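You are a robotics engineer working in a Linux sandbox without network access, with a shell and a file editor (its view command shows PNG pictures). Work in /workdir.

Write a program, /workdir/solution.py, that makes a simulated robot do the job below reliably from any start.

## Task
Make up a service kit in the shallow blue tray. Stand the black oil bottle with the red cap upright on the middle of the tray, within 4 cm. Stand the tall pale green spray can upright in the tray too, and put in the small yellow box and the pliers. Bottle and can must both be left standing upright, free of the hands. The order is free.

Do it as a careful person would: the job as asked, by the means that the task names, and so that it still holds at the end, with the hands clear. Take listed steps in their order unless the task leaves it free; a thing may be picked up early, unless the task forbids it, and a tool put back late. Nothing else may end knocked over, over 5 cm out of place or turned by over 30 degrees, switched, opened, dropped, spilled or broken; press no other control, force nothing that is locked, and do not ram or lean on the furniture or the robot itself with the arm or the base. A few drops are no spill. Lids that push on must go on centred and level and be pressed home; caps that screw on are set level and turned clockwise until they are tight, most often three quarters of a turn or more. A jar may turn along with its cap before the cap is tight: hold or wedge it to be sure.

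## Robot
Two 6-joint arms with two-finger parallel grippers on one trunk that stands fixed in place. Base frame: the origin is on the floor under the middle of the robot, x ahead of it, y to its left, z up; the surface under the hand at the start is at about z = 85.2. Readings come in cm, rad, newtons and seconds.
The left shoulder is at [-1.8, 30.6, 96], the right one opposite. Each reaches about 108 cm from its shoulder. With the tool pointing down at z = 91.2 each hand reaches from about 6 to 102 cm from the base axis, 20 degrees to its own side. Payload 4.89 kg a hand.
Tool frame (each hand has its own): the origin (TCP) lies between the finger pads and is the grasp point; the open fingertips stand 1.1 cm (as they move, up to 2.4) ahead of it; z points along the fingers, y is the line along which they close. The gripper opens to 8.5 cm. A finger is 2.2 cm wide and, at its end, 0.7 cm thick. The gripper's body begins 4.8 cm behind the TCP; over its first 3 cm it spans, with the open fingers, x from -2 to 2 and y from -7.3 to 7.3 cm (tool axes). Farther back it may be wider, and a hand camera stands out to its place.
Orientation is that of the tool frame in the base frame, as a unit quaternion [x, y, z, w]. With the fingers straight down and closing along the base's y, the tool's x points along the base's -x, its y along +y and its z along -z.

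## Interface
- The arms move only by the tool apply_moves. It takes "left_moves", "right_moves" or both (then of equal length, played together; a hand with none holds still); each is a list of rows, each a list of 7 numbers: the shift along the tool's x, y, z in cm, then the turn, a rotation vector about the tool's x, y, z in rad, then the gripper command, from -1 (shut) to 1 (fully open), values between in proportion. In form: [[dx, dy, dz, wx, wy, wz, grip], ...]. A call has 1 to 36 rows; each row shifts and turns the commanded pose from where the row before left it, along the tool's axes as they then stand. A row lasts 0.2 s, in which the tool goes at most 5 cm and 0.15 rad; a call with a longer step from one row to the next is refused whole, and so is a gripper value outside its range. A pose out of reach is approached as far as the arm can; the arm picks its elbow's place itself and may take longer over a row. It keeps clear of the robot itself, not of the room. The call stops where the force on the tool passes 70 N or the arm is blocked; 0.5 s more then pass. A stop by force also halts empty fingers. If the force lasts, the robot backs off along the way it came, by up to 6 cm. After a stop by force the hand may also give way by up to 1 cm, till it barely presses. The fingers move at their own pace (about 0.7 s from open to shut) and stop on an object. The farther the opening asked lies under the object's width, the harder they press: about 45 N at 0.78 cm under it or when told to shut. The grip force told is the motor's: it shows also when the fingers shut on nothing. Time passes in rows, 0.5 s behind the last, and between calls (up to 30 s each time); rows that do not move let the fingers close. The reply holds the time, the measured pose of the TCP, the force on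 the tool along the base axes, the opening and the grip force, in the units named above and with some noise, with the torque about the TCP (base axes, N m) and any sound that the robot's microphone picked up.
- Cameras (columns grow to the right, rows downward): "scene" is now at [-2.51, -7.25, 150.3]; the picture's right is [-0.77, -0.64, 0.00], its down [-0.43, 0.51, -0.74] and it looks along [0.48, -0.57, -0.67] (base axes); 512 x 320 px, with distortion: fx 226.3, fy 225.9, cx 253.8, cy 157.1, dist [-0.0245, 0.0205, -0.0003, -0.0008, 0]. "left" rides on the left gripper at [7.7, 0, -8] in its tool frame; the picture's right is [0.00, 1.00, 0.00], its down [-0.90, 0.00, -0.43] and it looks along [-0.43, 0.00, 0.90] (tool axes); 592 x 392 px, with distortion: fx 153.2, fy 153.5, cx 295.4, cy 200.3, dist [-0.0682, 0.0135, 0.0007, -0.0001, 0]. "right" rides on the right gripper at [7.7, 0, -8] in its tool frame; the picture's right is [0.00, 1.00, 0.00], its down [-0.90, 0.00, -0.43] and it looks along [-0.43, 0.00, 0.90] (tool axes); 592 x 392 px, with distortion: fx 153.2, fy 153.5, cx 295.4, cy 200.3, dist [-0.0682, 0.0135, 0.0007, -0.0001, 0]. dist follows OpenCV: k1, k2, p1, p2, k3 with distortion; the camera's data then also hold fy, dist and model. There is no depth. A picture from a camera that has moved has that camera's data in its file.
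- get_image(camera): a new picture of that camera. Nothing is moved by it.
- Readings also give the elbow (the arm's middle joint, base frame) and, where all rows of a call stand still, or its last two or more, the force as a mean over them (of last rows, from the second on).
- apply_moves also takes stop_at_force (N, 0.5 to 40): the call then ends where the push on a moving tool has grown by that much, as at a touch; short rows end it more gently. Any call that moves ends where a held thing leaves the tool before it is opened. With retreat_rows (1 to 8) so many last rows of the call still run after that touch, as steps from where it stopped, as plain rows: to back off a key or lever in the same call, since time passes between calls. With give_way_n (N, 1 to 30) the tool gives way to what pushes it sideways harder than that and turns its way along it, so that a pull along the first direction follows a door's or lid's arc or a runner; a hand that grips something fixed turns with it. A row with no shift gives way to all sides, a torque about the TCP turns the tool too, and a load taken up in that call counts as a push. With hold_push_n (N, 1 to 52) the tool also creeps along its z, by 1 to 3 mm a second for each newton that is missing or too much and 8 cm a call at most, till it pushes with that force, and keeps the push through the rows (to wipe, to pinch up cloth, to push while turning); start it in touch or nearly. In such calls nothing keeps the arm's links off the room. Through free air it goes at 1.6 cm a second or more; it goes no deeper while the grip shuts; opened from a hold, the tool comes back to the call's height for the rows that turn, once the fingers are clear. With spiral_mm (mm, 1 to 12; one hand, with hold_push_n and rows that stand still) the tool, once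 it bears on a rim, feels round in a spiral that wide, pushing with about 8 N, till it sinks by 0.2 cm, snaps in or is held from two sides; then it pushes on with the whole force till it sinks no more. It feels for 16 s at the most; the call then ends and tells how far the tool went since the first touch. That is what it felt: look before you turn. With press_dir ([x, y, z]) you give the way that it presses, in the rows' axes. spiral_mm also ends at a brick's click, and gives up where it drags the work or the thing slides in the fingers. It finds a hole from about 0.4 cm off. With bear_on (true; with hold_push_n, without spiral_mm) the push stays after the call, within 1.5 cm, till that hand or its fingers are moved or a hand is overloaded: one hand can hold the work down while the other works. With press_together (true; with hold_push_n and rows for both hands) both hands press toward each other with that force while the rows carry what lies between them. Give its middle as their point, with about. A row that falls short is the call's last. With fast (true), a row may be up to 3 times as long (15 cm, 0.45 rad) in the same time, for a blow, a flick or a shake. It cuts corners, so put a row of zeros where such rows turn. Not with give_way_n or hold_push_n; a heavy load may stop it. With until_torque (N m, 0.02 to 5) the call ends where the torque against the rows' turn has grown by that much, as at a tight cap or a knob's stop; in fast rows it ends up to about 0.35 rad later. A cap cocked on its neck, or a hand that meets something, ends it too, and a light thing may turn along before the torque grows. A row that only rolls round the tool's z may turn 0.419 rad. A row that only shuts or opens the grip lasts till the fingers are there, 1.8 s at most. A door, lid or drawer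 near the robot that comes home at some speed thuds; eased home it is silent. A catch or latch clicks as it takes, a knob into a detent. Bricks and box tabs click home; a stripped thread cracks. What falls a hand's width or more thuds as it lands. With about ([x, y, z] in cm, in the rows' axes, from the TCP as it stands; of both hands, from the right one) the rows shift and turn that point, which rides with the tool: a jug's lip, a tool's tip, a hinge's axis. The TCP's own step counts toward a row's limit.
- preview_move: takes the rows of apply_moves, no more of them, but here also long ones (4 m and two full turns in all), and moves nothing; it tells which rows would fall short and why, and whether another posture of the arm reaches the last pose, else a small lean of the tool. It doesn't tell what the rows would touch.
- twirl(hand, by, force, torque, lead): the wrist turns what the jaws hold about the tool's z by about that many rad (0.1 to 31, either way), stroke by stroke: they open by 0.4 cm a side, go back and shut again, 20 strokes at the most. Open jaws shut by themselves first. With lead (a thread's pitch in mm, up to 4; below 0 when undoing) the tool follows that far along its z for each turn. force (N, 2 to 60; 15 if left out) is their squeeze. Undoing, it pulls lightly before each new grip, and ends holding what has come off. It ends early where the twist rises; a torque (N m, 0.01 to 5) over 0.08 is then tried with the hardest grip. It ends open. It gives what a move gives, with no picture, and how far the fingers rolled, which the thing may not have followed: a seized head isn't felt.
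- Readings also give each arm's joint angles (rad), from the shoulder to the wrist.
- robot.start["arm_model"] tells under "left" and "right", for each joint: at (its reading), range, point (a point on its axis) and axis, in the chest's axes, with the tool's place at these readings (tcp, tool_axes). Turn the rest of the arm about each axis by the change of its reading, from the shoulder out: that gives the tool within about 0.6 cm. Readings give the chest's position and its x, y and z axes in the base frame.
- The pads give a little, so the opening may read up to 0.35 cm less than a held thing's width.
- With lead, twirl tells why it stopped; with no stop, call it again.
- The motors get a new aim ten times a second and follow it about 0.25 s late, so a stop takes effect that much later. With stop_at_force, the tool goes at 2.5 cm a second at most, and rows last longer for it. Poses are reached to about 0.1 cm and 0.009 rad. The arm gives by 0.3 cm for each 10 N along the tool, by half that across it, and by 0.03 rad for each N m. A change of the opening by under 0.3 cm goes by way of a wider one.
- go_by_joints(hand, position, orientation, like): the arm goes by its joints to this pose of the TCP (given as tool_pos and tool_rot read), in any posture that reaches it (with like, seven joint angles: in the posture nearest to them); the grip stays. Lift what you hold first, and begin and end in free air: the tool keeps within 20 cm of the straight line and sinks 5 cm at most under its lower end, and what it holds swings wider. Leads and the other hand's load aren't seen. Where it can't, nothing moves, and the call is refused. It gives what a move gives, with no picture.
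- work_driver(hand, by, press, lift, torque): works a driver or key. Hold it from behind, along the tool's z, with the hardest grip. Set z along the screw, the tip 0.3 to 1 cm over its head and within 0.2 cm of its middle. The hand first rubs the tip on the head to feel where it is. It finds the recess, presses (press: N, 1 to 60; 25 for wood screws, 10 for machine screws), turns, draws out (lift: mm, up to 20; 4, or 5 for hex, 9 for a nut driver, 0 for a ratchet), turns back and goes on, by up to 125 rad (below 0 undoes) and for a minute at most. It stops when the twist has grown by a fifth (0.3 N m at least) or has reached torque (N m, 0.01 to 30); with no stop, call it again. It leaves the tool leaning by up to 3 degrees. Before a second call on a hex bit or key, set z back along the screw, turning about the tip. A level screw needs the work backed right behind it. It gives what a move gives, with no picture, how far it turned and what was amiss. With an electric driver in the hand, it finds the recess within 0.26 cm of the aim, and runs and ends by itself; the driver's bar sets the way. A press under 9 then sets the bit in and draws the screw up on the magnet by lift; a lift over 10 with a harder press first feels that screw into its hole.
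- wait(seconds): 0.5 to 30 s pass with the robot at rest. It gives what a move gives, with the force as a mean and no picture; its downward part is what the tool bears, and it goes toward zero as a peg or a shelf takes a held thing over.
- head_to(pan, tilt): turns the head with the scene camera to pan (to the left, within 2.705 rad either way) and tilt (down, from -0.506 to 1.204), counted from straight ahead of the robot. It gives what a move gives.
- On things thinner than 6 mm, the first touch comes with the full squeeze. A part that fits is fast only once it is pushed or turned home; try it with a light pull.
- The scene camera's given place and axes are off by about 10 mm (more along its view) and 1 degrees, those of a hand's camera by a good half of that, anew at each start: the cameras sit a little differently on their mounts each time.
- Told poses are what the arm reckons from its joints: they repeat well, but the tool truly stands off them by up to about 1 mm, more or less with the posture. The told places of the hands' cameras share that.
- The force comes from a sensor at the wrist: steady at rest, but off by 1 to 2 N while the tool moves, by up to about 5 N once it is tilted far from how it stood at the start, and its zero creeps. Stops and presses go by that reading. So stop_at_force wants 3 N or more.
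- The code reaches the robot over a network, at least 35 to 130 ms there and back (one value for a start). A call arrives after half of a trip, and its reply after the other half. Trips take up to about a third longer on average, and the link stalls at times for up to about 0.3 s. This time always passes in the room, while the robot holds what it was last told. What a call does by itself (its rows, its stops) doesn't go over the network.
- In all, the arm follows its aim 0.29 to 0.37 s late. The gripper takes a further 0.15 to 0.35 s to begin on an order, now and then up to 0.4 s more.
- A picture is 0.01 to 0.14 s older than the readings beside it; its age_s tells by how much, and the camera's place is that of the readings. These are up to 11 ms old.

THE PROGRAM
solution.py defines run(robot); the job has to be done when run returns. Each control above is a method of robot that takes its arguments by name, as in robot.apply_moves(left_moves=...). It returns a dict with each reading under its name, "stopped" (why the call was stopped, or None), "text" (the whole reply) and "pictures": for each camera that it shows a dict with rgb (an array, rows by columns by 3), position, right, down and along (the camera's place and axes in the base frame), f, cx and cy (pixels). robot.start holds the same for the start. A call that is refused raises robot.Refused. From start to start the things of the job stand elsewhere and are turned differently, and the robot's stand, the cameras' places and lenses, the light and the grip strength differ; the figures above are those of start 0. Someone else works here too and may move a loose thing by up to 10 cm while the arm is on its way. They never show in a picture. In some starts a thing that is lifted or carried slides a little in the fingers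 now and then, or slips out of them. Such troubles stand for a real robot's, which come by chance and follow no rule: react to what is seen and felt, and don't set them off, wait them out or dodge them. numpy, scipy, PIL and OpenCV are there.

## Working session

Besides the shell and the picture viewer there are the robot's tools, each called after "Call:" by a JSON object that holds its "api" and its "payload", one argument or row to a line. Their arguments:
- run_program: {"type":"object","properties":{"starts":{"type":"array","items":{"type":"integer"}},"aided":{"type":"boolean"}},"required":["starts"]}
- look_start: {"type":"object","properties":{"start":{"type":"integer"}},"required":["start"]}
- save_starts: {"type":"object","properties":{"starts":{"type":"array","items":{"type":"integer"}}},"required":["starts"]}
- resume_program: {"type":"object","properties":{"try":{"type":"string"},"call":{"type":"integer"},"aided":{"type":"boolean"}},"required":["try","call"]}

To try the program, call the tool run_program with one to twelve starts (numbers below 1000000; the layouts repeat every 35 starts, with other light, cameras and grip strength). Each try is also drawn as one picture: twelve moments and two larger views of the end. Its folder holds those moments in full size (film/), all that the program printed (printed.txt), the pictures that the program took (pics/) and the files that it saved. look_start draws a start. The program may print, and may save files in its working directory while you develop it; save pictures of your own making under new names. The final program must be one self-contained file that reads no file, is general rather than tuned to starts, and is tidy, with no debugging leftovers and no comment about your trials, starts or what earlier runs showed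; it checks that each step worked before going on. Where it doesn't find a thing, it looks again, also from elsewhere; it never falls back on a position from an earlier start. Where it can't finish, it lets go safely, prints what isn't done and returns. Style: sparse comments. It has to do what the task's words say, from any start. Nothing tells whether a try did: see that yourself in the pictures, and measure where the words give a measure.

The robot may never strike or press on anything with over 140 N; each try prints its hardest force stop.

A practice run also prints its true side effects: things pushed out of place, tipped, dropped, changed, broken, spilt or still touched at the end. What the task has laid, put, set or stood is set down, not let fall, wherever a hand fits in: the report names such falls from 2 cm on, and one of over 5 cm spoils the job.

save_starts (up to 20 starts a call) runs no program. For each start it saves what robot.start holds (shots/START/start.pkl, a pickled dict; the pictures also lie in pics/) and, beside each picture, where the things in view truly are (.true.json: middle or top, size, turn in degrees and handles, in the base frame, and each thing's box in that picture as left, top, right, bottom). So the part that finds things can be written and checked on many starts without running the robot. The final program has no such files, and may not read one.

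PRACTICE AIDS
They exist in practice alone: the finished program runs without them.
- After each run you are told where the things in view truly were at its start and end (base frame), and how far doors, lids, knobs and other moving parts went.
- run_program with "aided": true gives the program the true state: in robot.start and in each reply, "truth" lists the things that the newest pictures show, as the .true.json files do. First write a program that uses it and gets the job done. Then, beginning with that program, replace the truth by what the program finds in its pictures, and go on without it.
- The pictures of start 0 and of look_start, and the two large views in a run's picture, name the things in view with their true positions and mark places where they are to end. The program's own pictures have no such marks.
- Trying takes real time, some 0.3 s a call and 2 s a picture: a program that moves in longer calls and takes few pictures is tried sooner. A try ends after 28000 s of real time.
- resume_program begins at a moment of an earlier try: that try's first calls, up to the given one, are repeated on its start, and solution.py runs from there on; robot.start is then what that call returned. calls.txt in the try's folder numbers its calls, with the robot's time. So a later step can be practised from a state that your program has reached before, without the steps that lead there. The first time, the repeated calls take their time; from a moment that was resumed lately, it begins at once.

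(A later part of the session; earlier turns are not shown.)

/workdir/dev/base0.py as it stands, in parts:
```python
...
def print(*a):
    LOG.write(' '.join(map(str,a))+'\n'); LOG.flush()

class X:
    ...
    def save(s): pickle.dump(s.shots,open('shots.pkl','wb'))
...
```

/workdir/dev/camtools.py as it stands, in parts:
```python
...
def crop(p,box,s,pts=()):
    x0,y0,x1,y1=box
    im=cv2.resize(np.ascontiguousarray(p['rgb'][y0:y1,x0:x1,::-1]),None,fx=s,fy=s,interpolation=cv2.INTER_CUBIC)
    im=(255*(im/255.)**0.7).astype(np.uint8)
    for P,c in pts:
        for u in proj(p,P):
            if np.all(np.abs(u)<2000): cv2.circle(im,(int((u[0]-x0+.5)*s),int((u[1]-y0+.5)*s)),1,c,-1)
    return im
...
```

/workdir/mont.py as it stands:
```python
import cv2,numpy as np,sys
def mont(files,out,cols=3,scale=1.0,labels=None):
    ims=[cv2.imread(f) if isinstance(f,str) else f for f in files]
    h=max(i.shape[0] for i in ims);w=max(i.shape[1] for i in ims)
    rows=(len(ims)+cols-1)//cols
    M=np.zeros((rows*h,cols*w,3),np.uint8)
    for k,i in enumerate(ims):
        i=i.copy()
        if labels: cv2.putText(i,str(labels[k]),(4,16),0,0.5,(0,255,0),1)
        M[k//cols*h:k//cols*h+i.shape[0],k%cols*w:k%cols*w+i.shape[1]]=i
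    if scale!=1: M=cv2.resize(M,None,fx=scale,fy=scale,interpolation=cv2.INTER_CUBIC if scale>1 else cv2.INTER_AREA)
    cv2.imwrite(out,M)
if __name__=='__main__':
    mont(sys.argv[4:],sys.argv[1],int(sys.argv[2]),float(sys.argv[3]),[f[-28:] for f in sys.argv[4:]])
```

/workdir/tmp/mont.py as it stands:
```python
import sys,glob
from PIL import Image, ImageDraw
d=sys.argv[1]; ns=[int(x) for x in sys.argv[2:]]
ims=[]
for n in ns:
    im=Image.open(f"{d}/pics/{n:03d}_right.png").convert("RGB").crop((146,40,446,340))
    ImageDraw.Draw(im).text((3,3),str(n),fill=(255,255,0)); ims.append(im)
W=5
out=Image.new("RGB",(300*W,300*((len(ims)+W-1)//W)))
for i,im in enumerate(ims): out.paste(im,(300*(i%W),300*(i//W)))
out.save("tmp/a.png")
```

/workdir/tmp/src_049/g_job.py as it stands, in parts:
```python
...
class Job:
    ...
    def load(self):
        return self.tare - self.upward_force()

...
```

```bash
cd /workdir && sed -n 1,135p src/f_plan.py; grep -n "SLEEVES\|PLIERS\|pliers" src/a_head.py src/d_find.py | head -30
```

```text
# ---------------------------------------------------------------- grips and places

ORDER = ("pliers", "box", "can", "bottle")
HOVER = 7.0
ABOVE_ALL = BENCH + 28
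OVER_HANDLES = 13.0
WIDTH = {"bottle": 4.0, "can": 6.5, "box": 2.8, "pliers": 2.0}
APPROACH = {"bottle": 7.2, "can": FULL_OPEN, "box": 6.4, "pliers": 4.8}
RELEASE = {"bottle": 6.2, "can": FULL_OPEN, "box": 5.2, "pliers": 3.8}
MIDDLE = {"bottle": (0, 0, 9), "can": (0, 0, 10), "box": (0, 0, 4.25), "pliers": (-3, 0.5, 0.6)}
ALL_ROUND = np.arange(24) * np.pi / 12

# tool: where the hand takes hold or lets go; outcome: the tool's and the thing's poses once that is in its place
Plan = namedtuple("Plan", "tool legs gap merit outcome")


def backed(tools, by):
    return Pose(tools.p - by * tools.R[..., 2], tools.R)


def low_grip_point(name, along):
    """Where the TCP stands when the lowest corner of the pads is at the origin, or nearly."""
    return 1.1 * np.hypot(*along[:2]) * UP + 1.5 * along * [1, 1, 0] - finger_reach(WIDTH[name]) * along


def grips(name, pose):
    """Tool poses that take hold of the thing, and how much each is disliked."""
    level_yaws = ALL_ROUND[::12] + np.arctan2(pose.R[2, 1], pose.R[2, 0])
    if name == "bottle":
        yaws, most = (ALL_ROUND, 60) if is_upright(pose) else (level_yaws, 120)
        rows = [((0, 0, 21.3), yaw, lean, 0.012 * abs(lean)) for yaw in yaws for lean in range(-most, most + 1, 15)]
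    elif name == "can":
        upright = (16.8, 55, 1.5), (15.5, 65, 0.8), (13.0, 72, 0), (13.5, 80, 0.2)
        yaws, holds = (ALL_ROUND, upright) if is_upright(pose) else (level_yaws, [(11.0, lean, 0) for lean in (66, 74, 82, 90)])
        rows = [((0, 0, height), yaw, side * lean, cost + 0.3 * (side < 0)) for yaw in yaws for side in (1, -1) for height, lean, cost in holds]
    elif name == "box" and is_upright(pose):
        rows = [((0, 0, 6.2), yaw, lean, 0.012 * abs(lean)) for yaw in ALL_ROUND[::6] for lean in range(-60, 61, 15)]
    else:
        flat = name == "pliers"
        long_axis = pose.R[:, 0 if flat else 2]
        point = pose.p + pose.R @ ((0.1, 0, 0.6) if flat else MIDDLE[name])
        pose = standing(*point[:2], np.arctan2(long_axis[1], long_axis[0]), max(point[2] - (0.5 if flat else 0.8), BENCH + 0.1))
        rows = [(low_grip_point(name, tool_axes(yaw, np.radians(lean))[:, 2]), yaw, lean,
                 0.06 * abs(lean) + 0.002 * lean ** 2 + 0.8 * (yaw == 0) if flat else 0.012 * abs(lean))
                for yaw in (0, np.pi) for lean in np.arange(-4, 5) * (8 if flat else 11)]
    tools = compose(pose, stack([Pose(np.array(point, float), tool_axes(yaw, np.radians(lean))) for point, yaw, lean, _ in rows]))
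    if name == "bottle":
        tools.p[:, 2] = np.maximum(tools.p[:, 2], TRAY_FLOOR + 2.6)
    return tools, np.array([row[3] for row in rows])


def lift(name, pose, tool):
    """The path that takes the gripped thing off the bench, and the thing's pose in the hand after it.
    A fallen bottle is swung up about its foot. Only while it lies low can its weight turn the cap between the fingers."""
    if name != "bottle" or is_upright(pose):
        return line(tool, shifted(tool, UP)), compose(invert(tool), pose)
    tilt, axis, cap = lean_of(pose.R), unit(upright_turn(pose.R[:, 2])), pose.p + pose.R @ CAP
    angles = np.linspace(0, tilt, 16)[:, None]
    edge = pose.p + 2.9 * np.cross(axis, -pose.R[:, 2])
    caps = edge + turn(angles * axis) @ (cap - edge)
    caps += (0.4 * angles / tilt + np.clip(angles - tilt + 0.2, 0, 1) * 5 * max(BENCH + TRAY_HEIGHT + 1 - edge[2], 1)) * UP
    pivot = np.clip(np.arccos(-tool.R[:, 2] @ pose.R[:, 2]) - 1.1, 0, max(2 * (tilt - 0.9), 0))
    turns = turn((angles - pivot * np.minimum(angles / max(tilt - 0.9, 0.1), 1)) * axis)
    path = Pose(caps + turns @ (tool.p - cap), turns @ tool.R)
    return path, compose(invert(nth(path, -1)), Pose(caps[-1] - CAP, at_rest(name, pose.R)))


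def in_tray(name, pose, tray):
    """How far the thing keeps within the tray's walls."""
    x, y, _ = np.moveaxis(apply(compose(invert(tray), pose), BALLS[name][:, :3]), -1, 0)
    return (-outline_distance(x, y, *TRAY_HALF, TRAY_CORNER) - 1.0 - BALLS[name][:, 3]).min(-1)


def off_middle(name, pose, tray):
    return (np.linalg.norm((apply(pose, BALLS[name][:, :3]) - tray.p)[..., :2], axis=-1) - BALLS[name][:, 3]).min(-1)


def is_done(name, things):
    if name not in things or "tray" not in things:
        return False
    pose, tray = things[name], things["tray"]
    if name == "bottle":
        well_placed = np.linalg.norm((pose.p - tray.p)[:2]) < 2.8
    else:
        well_placed = off_middle(name, pose, tray) > 4 or is_done("bottle", things)
    return well_placed and in_tray(name, pose, tray) > -0.8 and (name in ("box", "pliers") or lean_of(pose.R) < 0.1)


def at_rest(name, R):
    """The nearest orientation in which the thing may be set down."""
    axes = {"box": np.r_[R.T, -R.T], "pliers": np.array([R[:, 2], -R[:, 2]])}.get(name, R.T[2:])
    return turn(upright_turn(axes[np.argmax(axes[:, 2])])) @ R


def in_the_way(room, name, spots):
    """Dislike of spots that things still to come will need: the flat pliers get the end that the bottle comes in by."""
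    things, tray = room.things, room.things["tray"]
    to_come = [other for other in ORDER if other != name and other in things and not is_done(other, things)]
    side = np.sign((things["bottle"].p - tray.p) @ tray.R[:, 0]) if "bottle" in to_come else 0
    at_that_end = side * (spots - tray.p) @ tray.R[:, 0] > 0
    if name == "pliers":
        return 1.5 * ~at_that_end * bool({"box", "can"} & set(to_come))
    costs = 1.5 * at_that_end * ("pliers" in to_come)
    for other in {"bottle", "can"} & set(to_come):
        lane = np.linspace(things[other].p, tray.p, 20)
        costs = costs + 0.15 * np.clip(14 - np.linalg.norm(spots[:, None] - lane, axis=-1).min(1), 0, None)
    return costs


def places(room, name, pose):
    """Poses for the thing in the tray, turned about the vertical from pose, and how much each is disliked."""
    tray, rest = room.things["tray"], at_rest(name, pose.R)
    if name == "bottle":
        spots = apply(tray, np.array([(0, 0, 0), (1.5, 0, 0), (-1.5, 0, 0), (0, 1.5, 0), (0, -1.5, 0)]))
        costs = np.linalg.norm(spots - tray.p, axis=1)
    else:
        spots = apply(tray, np.array([(side * x, y, 0) for side in (1, -1) for x in (9, 10.5, 12, 13.5, 15)
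                                      for y in (-7, -5, -2.5, 0, 2.5, 5, 7)]))
        costs = in_the_way(room, name, spots)
    spots, costs = np.repeat(spots, 24, 0), np.repeat(costs, 24)
    across = rest[:, np.argmin(np.abs(rest[2]) + [0, 0.1, 0.2])]
    R = np.tile(turn_z(ALL_ROUND + heading(tray.R) - np.arctan2(across[1], across[0])), (len(spots) // 24, 1, 1)) @ rest
    p = spots - (R @ MIDDLE[name]) * [1, 1, 0]
    p[:, 2] = TRAY_FLOOR - lowest_point(name, Pose(np.zeros(3), rest))
    poses = Pose(p, R)
    keep = in_tray(name, poses, tray) > 0.9
    if name != "bottle":
        aside = off_middle(name, poses, tray)
        keep &= (aside > 7.5) | is_done("bottle", room.things)
        costs = costs + 0.25 * np.clip(10 - aside, 0, None)
    return nth(poses, keep), costs[keep]


src/a_head.py:1:"""Make up a service kit: oil bottle, spray can, yellow box and pliers go into the blue tray.
src/d_find.py:207:SLEEVES = [np.array([[-4.8, 2.1], [-5.7, 2.45], [-6.6, 2.7], [-7.5, 2.9], [-8.4, 3.05], [-9.2, 3.05], [-10, 2.95]]),
src/d_find.py:217:    for sleeve, angle in zip(SLEEVES, (-spread / 2, spread / 2)):
src/d_find.py:223:def pliers_maps(views, grid, in_tray):
src/d_find.py:238:def locate_pliers(views, level, middle, half, step=0.3):
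src/d_find.py:241:    maps = pliers_maps(views, grid, grid[..., 2] > BENCH + 0.9)
```

```bash
cd /workdir && cat > tmp/low.py <<'E'
import sys,glob,json,numpy as np,os
from scipy.spatial.transform import Rotation as Ro
M=np.array([[0,1,0],[-0.9026,0,-0.4305],[-0.4305,0,0.9026]]).T
for d in sys.argv[1:]:
    print(d)
    for f in sorted(glob.glob(d+"/pics/*_right.json")):
        j=json.load(open(f))
        if "position" not in j: continue
        C=np.array([j["right"],j["down"],j["along"]]).T
        R=C@M.T; p=np.array(j["position"])-R@[7.7,0,-8]
        if p[2]<88.3:
            lean=np.degrees(np.arcsin(R[2,0]))
            print("  ",os.path.basename(f)[:3],p.round(2),"lean %.0f"%lean)
E
python tmp/low.py runs/049_start21[2-9] runs/049_start22[01]; grep -n "def finger_reach" -A6 src/*.py; grep -n "^BENCH\|^TRAY" src/*.py; diff <(cat tmp/src_049/f_plan.py) src/f_plan.py && ls tmp | grep -i "src\|solution"
```

```text
runs/049_start212
   181 [ 76.28 -45.89  88.02] lean -24
runs/049_start213
   062 [ 74.34 -58.4   87.73] lean -0
runs/049_start214
   061 [ 73.56 -63.36  87.74] lean -0
runs/049_start215
   060 [ 74.14 -58.37  87.85] lean -8
   096 [ 77.29 -68.72  87.9 ] lean 24
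   125 [ 77.51 -69.    87.97] lean 24
   248 [ 66.41 -69.82  87.74] lean 0
runs/049_start216
   063 [ 71.15 -63.7   87.85] lean 8
runs/049_start217
   138 [ 75.21 -57.67  87.88] lean 8
runs/049_start218
   062 [ 73.89 -58.19  87.92] lean -24
runs/049_start219
   062 [ 74.43 -63.7   86.84] lean 0
   066 [ 74.38 -63.7   87.84] lean 0
   094 [ 74.68 -65.19  87.05] lean -8
   097 [ 74.73 -65.22  88.05] lean -8
runs/049_start220
   061 [ 73.63 -75.58  87.83] lean 16
runs/049_start221
   062 [ 73.74 -53.6   87.74] lean -0
src/b_arm.py:59:def finger_reach(opening):
src/b_arm.py-60-    return np.sqrt(5.7 ** 2 - (opening / 2 - 0.6) ** 2) - 3.3
src/b_arm.py-61-
src/b_arm.py-62-
src/b_arm.py-63-FINGER_BALLS = 12
src/b_arm.py-64-
src/b_arm.py-65-
src/a_head.py:18:BENCH = 85.2
src/a_head.py:19:TRAY_FLOOR = BENCH + 0.4
src/b_arm.py:108:TRAY_HALF, TRAY_HEIGHT, TRAY_CORNER = (20.0, 12.5), 3.8, 2.8
solution_049.py
src_014
src_016
src_021
src_023
src_031
src_033
src_049
```

```bash
cd /workdir && cat dev/x_lean.py; echo ------; cat dev/x_res2.py; echo -----; cat dev/mk.py; for d in runs/04[2-8]*; do echo "== $d $(wc -l < $d/calls.txt)"; grep -v "^\s*$" $d/printed.txt | tail -4 | cut -c1-170; done
```

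```text
_grips=grips
def BODY(robot):
    global grips
    job=Job(robot); job.prepare(); job.survey(); h=job.hand
    for n,lean in enumerate((32,32,24,32)):
        def grips(name,pose):
            t,c=_grips(name,pose); k=np.abs(np.degrees(np.arccos(-t.R[:,2,2]))-lean)<2
            d=t.R[:,:,2]@pose.R[:,0]; return nth(t,k),(c*0+2*(d*(-1)**n<0))[k]
        try:
            if job.doubted: job.search(job.doubted)
            plan=plan_pick(job.room,h,job.tool(),'pliers')
            if not plan: log('TROUBLE no plan',lean); continue
            log('options',0,'pliers',plan.gap,plan.tool.R[:,2]); log('LEAN',lean,plan.tool.R[:,2]@job.room.things['pliers'].R[:,0])
            job.pick('pliers',plan); t0=job.tool(); home=shifted(t0,-UP)
            job.carry([line(t0,shifted(t0,13*UP))],speed=2.5); job.look()
            for k in range(3):
                t1=Pose(t0.p+[-3,0,18],turn_z(.3)@t0.R); job.carry([line(job.tool(),t1),line(t1,shifted(t0,13*UP))],speed=2.5,spin=.1); job.look()
            for a in range(3):
                if job.set_down(plan_to(job.room,job.grip(),job.tool(),home),0.8 if a<2 else 2.8): break
            job.doubted.add('pliers')
        except Trouble as t: log('TROUBLE',t)
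------
def _restore(robot,run,s,i):
    D=pickle.load(open(f'/workdir/runs/{run}_start{s}/shots.pkl','rb')); now=robot.start; robot.start=D['start']; j=Job(robot); j.hand=h=D['hand']
    j.state.update({k:v for k,v in now.items() if k!='pictures'}); robot.state.update(j.state)
    for sh in D['shots'][:15]: View(j.cameras[h],sh,8.5)
    j.cameras[h].fix=D['fix']; j.cameras[h].calibrated=True
    j.room.things={n:Pose(*p) for n,p in D['shots'][i]['things'].items()}
    c=Clutter.__new__(Clutter); c.__dict__.update(D['clutter']); c.field=np.float32(c.field); j.room.clutter=c; j.refence()
    o=(set(HANDS)-{h}).pop(); j.room.resting[o]=j.body(o); j.prepare=j.survey=lambda:None
    return j
def BODY(robot):
    j=_restore(robot,'041',53,34); j.doubted={'pliers','tray'}; j.falls={'pliers':18}
    try: j.work()
    except Trouble as t: print('Stopped',t)
    print(j.undone())
-----
import sys,glob
src=''.join(open(f).read() for f in sorted(glob.glob('/workdir/src/[a-z]_*.py')))
if len(sys.argv)>1 and sys.argv[1]=='final': out=''.join(l for l in src.splitlines(True) if not l.strip().startswith('log('))
else:
    out=src+open('/workdir/dev/dbg.py').read()+(open('/workdir/dev/'+sys.argv[1]).read() if len(sys.argv)>1 else 'BODY=_run\n')
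open('/workdir/solution.py','w').write(out); compile(out,'s','exec'); print(out.count('\n'),'lines')
== runs/042_start2 276
== runs/043_start2 319
6.5 [-0.2, 0.1, 1.89, 1.47, 2.63, 2.15] None
8.5 [-0.53, 0.17, 1.82, 1.19, 2.48, 2.49] None
8.5 [-0.17, 0.27, 2.0, 2.48, 2.69, 1.35] row 33, 34, 35 (row 33: the arm would meet the robot's body; short by 0.3 cm and 0.052 rad; another posture of the arm reaches th
8.5 [-0.2, 0.1, 1.89, 1.47, 2.63, 2.15] None
== runs/044_start53 233
[]
== runs/045_start53 119
== runs/046_start53 95
== runs/047_start53 86
== runs/048_start49 184
== runs/048_start53 62
  File "solution.py", line 1666, in set_down
    name, down = self.held[0], descent(self.grip(), plan.tool)
                                                    ^^^^^^^^^
AttributeError: 'NoneType' object has no attribute 'tool'
== runs/048_start56 38
== runs/048_start63 38
```

```bash
cd /workdir && sed -i 's/p\[2\]<88.3/p[2]<89.6/' tmp/low.py && python tmp/low.py runs/049_start220 runs/049_start219; ls runs/049_start220/pics | grep right.png | cut -c1-3 | tr '\n' ' '
```

```text
runs/049_start220
   061 [ 73.63 -75.58  87.83] lean 16
   065 [ 73.56 -75.54  88.93] lean 16
   119 [ 30.77 -46.71  88.38] lean -16
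   123 [ 30.77 -46.71  89.38] lean -16
   148 [ 27.02 -47.05  88.39] lean 24
   151 [ 27.11 -47.11  89.41] lean 24
runs/049_start219
   062 [ 74.43 -63.7   86.84] lean 0
   066 [ 74.38 -63.7   87.84] lean 0
   094 [ 74.68 -65.19  87.05] lean -8
   097 [ 74.73 -65.22  88.05] lean -8
000 007 009 012 016 018 020 024 027 029 033 035 038 042 044 046 050 053 055 059 061 065 069 071 073 076 078 080 083 086 089 092 093 102 105 109 112 114 117 119 123 131 134 138 140 142 146 148 151 154 156 157 161 164 166 167 173 177 179 181 184 187 189 191 194 196 198 200 201 206 209 211 214 217 219 221 223 226 228 230 233 237 241 245 247 249 251 254 256 258 259 264 267 270 
```

```bash
cd /workdir && python tmp/mont.py runs/049_start220 61 65 69 71 73 76 78 80 83 86 89 92 93 102 119 123 131 148 151 154; sed -n 50,125p runs/049_start220/calls.txt | awk '{printf "%s:%s:%s  ", $1,$2,substr($4,1,3)}'; echo; cat runs/048_start49/printed.txt | head -30 | cut -c1-160; for r in 045 046 047; do echo $r; grep -i "lean\|trouble" runs/${r}_start53/printed.txt | cut -c1-150; done
```

```text
50:93.1:get  51:95.2:app  52:96.9:app  53:97.0:get  54:99.7:pre  55:101.8:app  56:101.8:get  57:104.0:app  58:104.1:get  59:106.6:app  60:106.7:get  61:109.0:app  62:109.1:get  63:111.3:app  64:111.3:get  65:113.9:app  66:114.0:get  67:116.1:app  68:116.2:get  69:118.5:app  70:120.0:app  71:120.0:get  72:120.2:pre  73:121.1:app  74:121.2:get  75:123.5:app  76:123.6:get  77:123.8:get  78:131.5:app  79:135.1:app  80:136.9:app  81:139.0:app  82:139.2:pre  83:142.5:app  84:142.6:get  85:142.9:pre  86:145.8:app  87:145.8:get  88:155.2:pre  89:162.3:app  90:162.4:get  91:164.3:app  92:164.4:get  93:166.3:app  94:166.4:get  95:167.6:app  96:169.8:app  97:169.9:get  98:172.5:app  99:172.6:get  100:174.9:app  101:176.6:app  102:176.7:get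  103:177.1:pre  104:179.6:app  105:181.3:app  106:183.3:app  107:183.7:pre  108:186.3:app  109:186.4:get  110:186.7:pre  111:191.1:app  112:191.2:get  113:196.6:pre  114:199.7:app  115:199.8:get  116:201.7:app  117:201.8:get  118:203.7:app  119:203.8:get  120:204.9:app  121:207.1:app  122:207.2:get  123:209.7:app  124:209.7:get  125:211.7:app  
045
046
047
```

View /workdir/tmp/a.png

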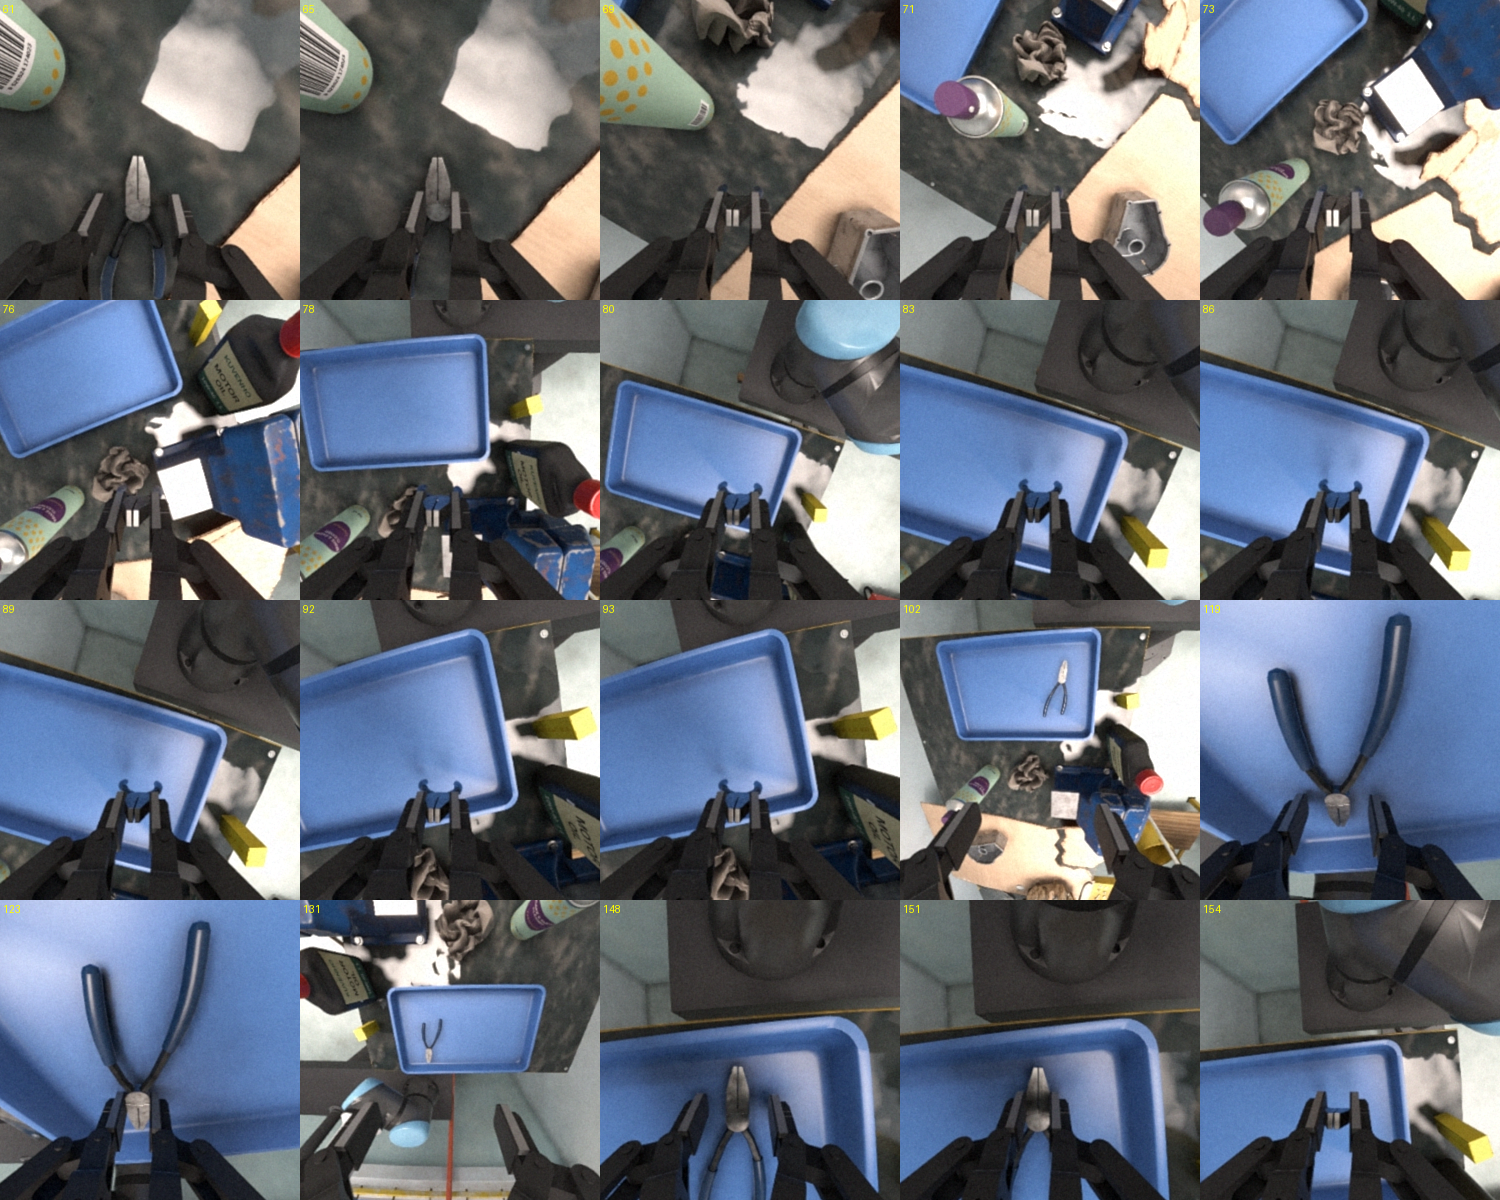

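```bash
cd /workdir && cat dev/dbg.py; echo ----; sed -n 203,296p src/d_find.py; grep -n '"pliers"' src/b_arm.py src/e_room.py; sed -n 56,126p src/b_arm.py
```

```text
# ---- development wrapper
import pickle, time, traceback
LOG=open('log.txt','w')
def log(*a):
    LOG.write(' '.join(str(np.round(x,2).tolist()) if isinstance(x,(np.ndarray,float)) else str(x) for x in a)+'\n'); LOG.flush()
class Spy:
    def __init__(s,robot): s.r=robot; s.start=robot.start; s.Refused=robot.Refused; s.shots=[]; s.state=dict(robot.start); s.n=0; s.last={}; s.inhand={}
    def __getattr__(s,k):
        f=getattr(s.r,k)
        def call(**kw):
            r=f(**kw); s.n+=1
            if k=='get_image':
                c=kw['camera']; d=dict(r['pictures'][c]); d['cam']=c; d['truth']=r.get('truth'); d['opening']=s.state.get(c+'_opening'); d['time']=s.state['time_s']; d['things']={n:tuple(p) for n,p in JOB.room.things.items()}; d['held']=JOB.held and (JOB.held[0],tuple(JOB.held[1])); d['call']=s.n; s.shots.append(d)
                d['tool']=(s.state.get(c+'_tool_pos'),s.state.get(c+'_tool_rot')); ch=[]
                for t in r.get('truth') or []:
                    nm=t['name']; v=np.array(t.get('centre') or t.get('top') or [0,0,0]); o=s.last.get(nm)
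                    if o is None or np.abs(o-v).max()>.15: ch.append('%s %s %s'%(nm.split()[-1],v.tolist(),t.get('yaw','')))
                    s.last[nm]=v
                if JOB.held:
                    T=JOB.tool(); key=dict(box=('box',),can=('can','button'),bottle=('bottle','lid'),pliers=('pliers',))[JOB.held[0]]; ch=[x for x in ch if x.split()[0] not in key+('handle',)]
                    for t in r.get('truth') or []:
                        if t['name'].split()[-1] in key:
                            v=(np.array(t['centre'])-T.p); o=s.inhand.setdefault(t['name'],T.R.T@v); dv=v-T.R@o
                            if np.abs(dv).max()>.25: ch.append('SLID %s %s tilt %s'%(t['name'].split()[-1],np.round(dv,1).tolist(),t.get('tilt')))
                else: s.inhand={}
                log('#%d pic %d %s'%(s.n,len(s.shots)-1,c),'; '.join(ch))
            elif k!='preview_move':
                s.state.update(r); h='left' if 'left_moves' in kw else 'right' if 'right_moves' in kw else getattr(s,'h','right'); s.h=h
                log('#%d t=%.1f'%(s.n,r['time_s']),k[:5],h[0],len(kw.get(h+'_moves',[])),{a:b for a,b in kw.items() if 'moves' not in a} or '','p',np.array(r[h+'_tool_pos']),'o',r[h+'_opening'],'F',np.array(r.get(h+'_mean force',r[h+'_ft_force'])),'q1',r[h+'_joint angles'][0],r['stopped'] or '',[l for l in r['text'].split('\n') if any(w in l for w in('sound','hardest','heard'))] or '')
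            return r
        return call
_run=globals().get('run')
def run(robot):
    spy=Spy(robot)
    try: BODY(spy)
    except Exception: log(traceback.format_exc()); print(traceback.format_exc()[-600:])
    finally:
        c=JOB.room.clutter
        pickle.dump(dict(shots=spy.shots,start=dict(robot.start),fix=JOB.cameras[JOB.hand].fix,hand=JOB.hand,clutter=c and dict(origin=c.origin,heights=c.heights,bench=c.bench,field=np.float16(c.field))),open('shots.pkl','wb'))
_init=Job.__init__
def _i(self,robot):
    global JOB; JOB=self; _init(self,robot)
Job.__init__=_i
----
    log("labels", total.max() / len(views), np.sort(total.reshape(-1, 120).max(0))[[-1, -10, -20]])
    return nth(poses, np.argmax(ndimage.gaussian_filter1d(total.reshape(-1, 120), 1.0, mode="wrap")))


SLEEVES = [np.array([[-4.8, 2.1], [-5.7, 2.45], [-6.6, 2.7], [-7.5, 2.9], [-8.4, 3.05], [-9.2, 3.05], [-10, 2.95]]),
           np.c_[np.linspace(-3.8, -8.5, 7), np.linspace(-1.7, -1.9, 7)]]
HEAD = np.array([(x, y) for x in (-0.6, 0.3, 1.2, 2.1) for y in (-0.6, 0, 0.6)] + [(3, 0), (3.8, 0)])
HEAD_FLANKS = np.array([(x, y) for x in (-0.6, 0.7, 2, 3.3) for y in (-1.7, 1.7)] + [(5.2, 0), (-2, 0)])
OVERTURNED = Pose(1.2 * UP, turn([np.pi, 0, 0]))


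def stencils(spread):
    """For each sleeve and the head: the map to look in, points on it and points beside it."""
    out = []
    for sleeve, angle in zip(SLEEVES, (-spread / 2, spread / 2)):
        R = turn_z(angle)[:2, :2]
        out.append((0, sleeve @ R.T, np.r_[sleeve + [0, 1.2], sleeve - [0, 1.2]] @ R.T))
    return out + [(1, HEAD, HEAD_FLANKS)]


def pliers_maps(views, grid, in_tray):
    """How much each cell stands out from its ground like a blue sleeve and like the steel head."""
    maps = []
    for view in views:
        logs, seen = view.sample(view.logs, grid)
        blue, light = logs[..., 2] - logs[..., 0], logs.mean(-1)
        blue, light = (a - cv2.medianBlur(np.uint8(np.clip(a * 60 + shift, 0, 255)), 17) / 60 + shift / 60
                       for a, shift in ((blue, 100), (light, -100)))
        pair = np.clip(np.where(in_tray, [-light, -blue], [blue, light]) / 0.35, 0, 1)
        maps.append(np.float32(np.where(seen & (unit(view.pose.p - grid)[..., 2] > 0.45), pair, np.nan)))
    maps = np.sort(maps, 0)
    count = np.isfinite(maps).sum(0)
    return np.nan_to_num(np.take_along_axis(maps, np.array([(count - 1) // 2, count // 2]), 0).mean(0))


def locate_pliers(views, level, middle, half, step=0.3):
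    grid = level_grid(middle, half + 12, step, BENCH)
    grid[..., 2] = level(grid) + 0.7
    maps = pliers_maps(views, grid, grid[..., 2] > BENCH + 0.9)
    rough = np.array([cv2.GaussianBlur(layer, (0, 0), 0.8) for layer in maps])

    def score(sample, yaw, side, spread):
        R = turn_z(yaw)[:2, :2] * [1, side] / step
        one, other, head = (sample(layer, on @ R.T) - sample(layer, off @ R.T) for layer, on, off in stencils(spread))
        return np.minimum(one, other) + 0.25 * (one + other) + 0.5 * head - 0.2 * abs(spread)

    pad = int(12 / step)
    size = len(grid) - 2 * pad

    def everywhere(layer, offsets):
        return sum(rough[layer, i:i + size, j:j + size] for i, j in pad + np.rint(offsets).astype(int)) / len(offsets)

    peaks = []
    for yaw, side, spread in itertools.product(np.arange(60) * np.pi / 30, (1, -1), (0, 0.22, 0.44)):
        scores = score(everywhere, yaw, side, spread)
        peaks.append((scores.max(), *(pad + np.array(np.unravel_index(scores.argmax(), scores.shape))), yaw * 20, spread * 10, side))

    def polish(start, side):
        def cost(x):
            return -score(lambda layer, at: ndimage.map_coordinates(maps[layer], (x[:2] + at).T, order=1).mean(),
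                          x[2] / 20, side, np.clip(x[3] / 10, 0, 0.56))
        best = optimize.minimize(cost, start, method="Nelder-Mead",
                                 options=dict(initial_simplex=start + np.eye(5, 4), xatol=0.05, fatol=0.002))
        return (-best.fun, *best.x[:3], side)

    value, i, j, yaw, side = max(polish(np.array(peak[1:5]), peak[5]) for peak in sorted(peaks)[-5:])
    spot = grid[0, 0] + [i * step, j * step, 0]
    return Sighting(compose(standing(*spot[:2], yaw / 20, level(spot)), UPRIGHT if side > 0 else OVERTURNED), value)


def slip_of(name, pose, view):
    """The way in which the held thing shows to have slid down from this pose, and the box to have swung; or None."""
    middle = apply(pose, np.array([MIDDLE[name]]))[0]
    swings = turn(np.outer((0, -0.2, 0.2, -0.38, 0.38) if name == "box" else [0], view.tool.R[:, 1]))
    slips = [[Pose(middle - R @ middle - drop * UP, R) for drop in np.arange(0, 4.1, 0.25)] for R in swings]
    scores = np.array([[agreement(name, compose(slip, pose), view)[0] for slip in row] for row in slips])
    scores[0, :2] += 0.04
    scores[1:] -= 0.11
    swing, drop = np.unravel_index(scores.argmax(), scores.shape)
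    log("slide", name, swing, drop / 4, scores.max(), scores[0, :2].max())
    return slips[swing][drop] if scores.max() > 0.35 and (swing or drop > 1) else None


def trailing_foot(view, way, floor):
    """How far the held can's foot shows to trail, once it has been dragged along this way."""
    options, inward = [], unit(view.tool.R[:, 2] * [1, 1, 0])
    for lean, shift in itertools.product(np.arange(0, 0.6, 0.04), np.arange(-3, 1.1, 0.4)):
        R, held_at = turn(lean * unit(np.cross(UP, way))), view.tool.p + shift * inward
        down = -R[:, 2] * (held_at[2] - floor - 3.2 * np.sin(lean)) / R[2, 2]
        patches = [patch_at(view, colour, apply(Pose(held_at + down, R), points)) for colour, points in PARTS["can"]]
        overlap = sum((patch & shape).sum() / max((patch | shape).sum(), 1500) for patch, shape in patches)
        options.append((overlap - 0.04 * abs(shift) - 0.1 * lean, *down[:2], 0.0))
    log("trail", np.array(max(options)))
    return np.array(max(options)[1:])
src/b_arm.py:96:    "pliers": [(-6.3, 4.2, 3.1, 1.0, 0, 1.2), (1.1, 3.4, 1.1, 1.0, 0, 1.2)],
src/b_arm.py:104:    "pliers": [(x, y, 0.6, 0.6) for x, y in ((-9.9, 3), (-8.3, 3), (-6.6, 2.7), (-4.8, 2.1), (-8.4, -1.9), (-6.3, -1.8), (-4, -1.7),
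src/e_room.py:14:    if name == "pliers" and on_the_way:
src/e_room.py:72:        above[:, own:] += 0.7 if on_the_way and grip.held and grip.held[0] != "pliers" else 20
        return q, ok, self.base + np.stack(balls, -2) * self.mirror


def finger_reach(opening):
    return np.sqrt(5.7 ** 2 - (opening / 2 - 0.6) ** 2) - 3.3


FINGER_BALLS = 12


def hand_balls(opening, camera):
    """Rows of x, y, z, radius in the tool frame; the pads come first."""
    half, tip = opening / 2, finger_reach(opening)
    balls = [(x, s * (half + 0.5), tip - back, 0.62) for back in (0.62, 1.7, 2.8) for s in (-1, 1) for x in (-0.5, 0.5)]
    for s in (-1, 1):
        knuckle, top = np.array([s * (half + 2.1), tip - 5.3]), np.array([s * 6.1, -6.2 - 0.27 * opening])
        balls += [(0, s * (half + 0.9), tip - 4.3, 1.3), (0, *knuckle, 1.4), (0, *(knuckle + top) / 2, 1.4), (0, *top, 1.5)]
        balls += [(x, s * y, z, r) for x in (-0.8, 0.8) for y, z, r in ((1.1, -6.05, 1.25), (0.6 * half + 0.9, tip - 6.4, 1.2))]
    balls += [(0, 0, -11.6, 4.4), (0, 0, -15.5, 4.5), (0, 0, -19.5, 4.5), (0, 2, -9, 2.4), (0, -2, -9, 2.4), (-4, 0, -10.3, 2.4)]
    balls += [(*(camera + [0.5, 0, -1.1]), 2.1), (*(camera * [0.6, 0.6, 1] + [0, 0, -2.6]), 1.4)]
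    return np.array(balls, float)


# ---------------------------------------------------------------- the things' shapes

def ring(half_x, half_y, corner, z, n=24):
    a = (np.arange(n) + 0.5) * 2 * np.pi / n
    return np.c_[np.sign(np.cos(a)) * (half_x - corner) + corner * np.cos(a),
                 np.sign(np.sin(a)) * (half_y - corner) + corner * np.sin(a), np.full(n, z)]


def drum(radius, low, high):
    return np.concatenate([ring(radius, radius, radius, z) for z in (low, high)])


# blocks: middle x, half length, half width, corner radius, bottom, top
BLOCKS = {
    "bottle": [(0, 5.9, 2.95, 1.2, 0, 16.2), (0, 4.6, 2.6, 1.5, 16, 17.9), (0, 3.0, 2.0, 1.5, 17.5, 19.4), (0, 2, 2, 2, 19, 22.6)],
    "can": [(0, 3.3, 3.3, 3.3, 0, 19.2), (0, 2.5, 2.5, 2.5, 19, 20.6), (0, 1.5, 1.5, 1.5, 20, 23.7)],
    "box": [(0, 1.5, 1.5, 0, 0, 8.5)],
    "pliers": [(-6.3, 4.2, 3.1, 1.0, 0, 1.2), (1.1, 3.4, 1.1, 1.0, 0, 1.2)],
}
BALLS = {
    "bottle": [(x, 0, z, 3.0) for x in (-3, 0, 3) for z in (3, 6.5, 10, 13.5)] + [(0, 0, 17, 2.8), (0, 0, 21, 2)]
    + [(x, y, 0.8, 0.8) for x in (-5, 0, 5) for y in (-2.1, 2.1)],
    "can": [(0, 0, z, 3.3) for z in (3.3, 6.5, 9.7, 12.9, 16.1)] + [(0, 0, 21.7, 2)]
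    + [(*p, 0.8) for p in ring(2.5, 2.5, 2.5, 0.8, 8)],
    "box": [(0, 0, z, 1.8) for z in (1.8, 4.2, 6.8)] + [(x, y, 0.5, 0.5) for x in (-0.9, 0.9) for y in (-0.9, 0.9)],
    "pliers": [(x, y, 0.6, 0.6) for x, y in ((-9.9, 3), (-8.3, 3), (-6.6, 2.7), (-4.8, 2.1), (-8.4, -1.9), (-6.3, -1.8), (-4, -1.7),
                                             (-2.3, 0), (0, 0.5), (0, -0.5), (2, 0), (3.9, 0))],
}
BALLS = {name: np.array(rows, float) for name, rows in BALLS.items()}
TRAY_HALF, TRAY_HEIGHT, TRAY_CORNER = (20.0, 12.5), 3.8, 2.8


def outline_distance(x, y, half_x, half_y, corner):
    dx, dy = np.abs(x) - half_x + corner, np.abs(y) - half_y + corner
    return np.hypot(np.maximum(dx, 0), np.maximum(dy, 0)) + np.minimum(np.maximum(dx, dy), 0) - corner


def prism_distance(across, upward):
    return np.hypot(np.maximum(across, 0), np.maximum(upward, 0)) + np.minimum(np.maximum(across, upward), 0)


def distance_to(name, pose, points):
    x, y, z = np.moveaxis((points - pose.p) @ pose.R, -1, 0)
    if name == "tray":
        return prism_distance(np.abs(outline_distance(x, y, *TRAY_HALF, TRAY_CORNER) + 0.9) - 0.9, z - TRAY_HEIGHT)
    return np.min([prism_distance(outline_distance(x - mid, y, hx, hy, corner), np.maximum(low - z, z - high))
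                   for mid, hx, hy, corner, low, high in BLOCKS[name]], 0)
```

```bash
cd /workdir && cat > tmp/mont2.py <<'E'
import sys,glob,os
from PIL import Image, ImageDraw
ims=[]
for a in sys.argv[1:]:
    d,n=a.split(':'); fs=sorted(glob.glob(f"runs/{d}/pics/*_right.png")); i=[int(os.path.basename(f)[:3]) for f in fs].index(int(n))
    for f in fs[i+1:i+4]:
        im=Image.open(f).convert("RGB").crop((196,110,396,310))
        ImageDraw.Draw(im).text((3,3),d[-3:]+' '+os.path.basename(f)[:3],fill=(255,255,0)); ims.append(im)
W=6
out=Image.new("RGB",(200*W,200*((len(ims)+W-1)//W)))
for i,im in enumerate(ims): out.paste(im,(200*(i%W),200*(i//W)))
out.save("tmp/a.png")
E
python tmp/mont2.py 049_start212:181 049_start213:62 049_start214:61 049_start215:248 049_start216:63 049_start217:138 049_start218:62 049_start219:62 049_start219:94 049_start221:62
```

```text
(no output)
```

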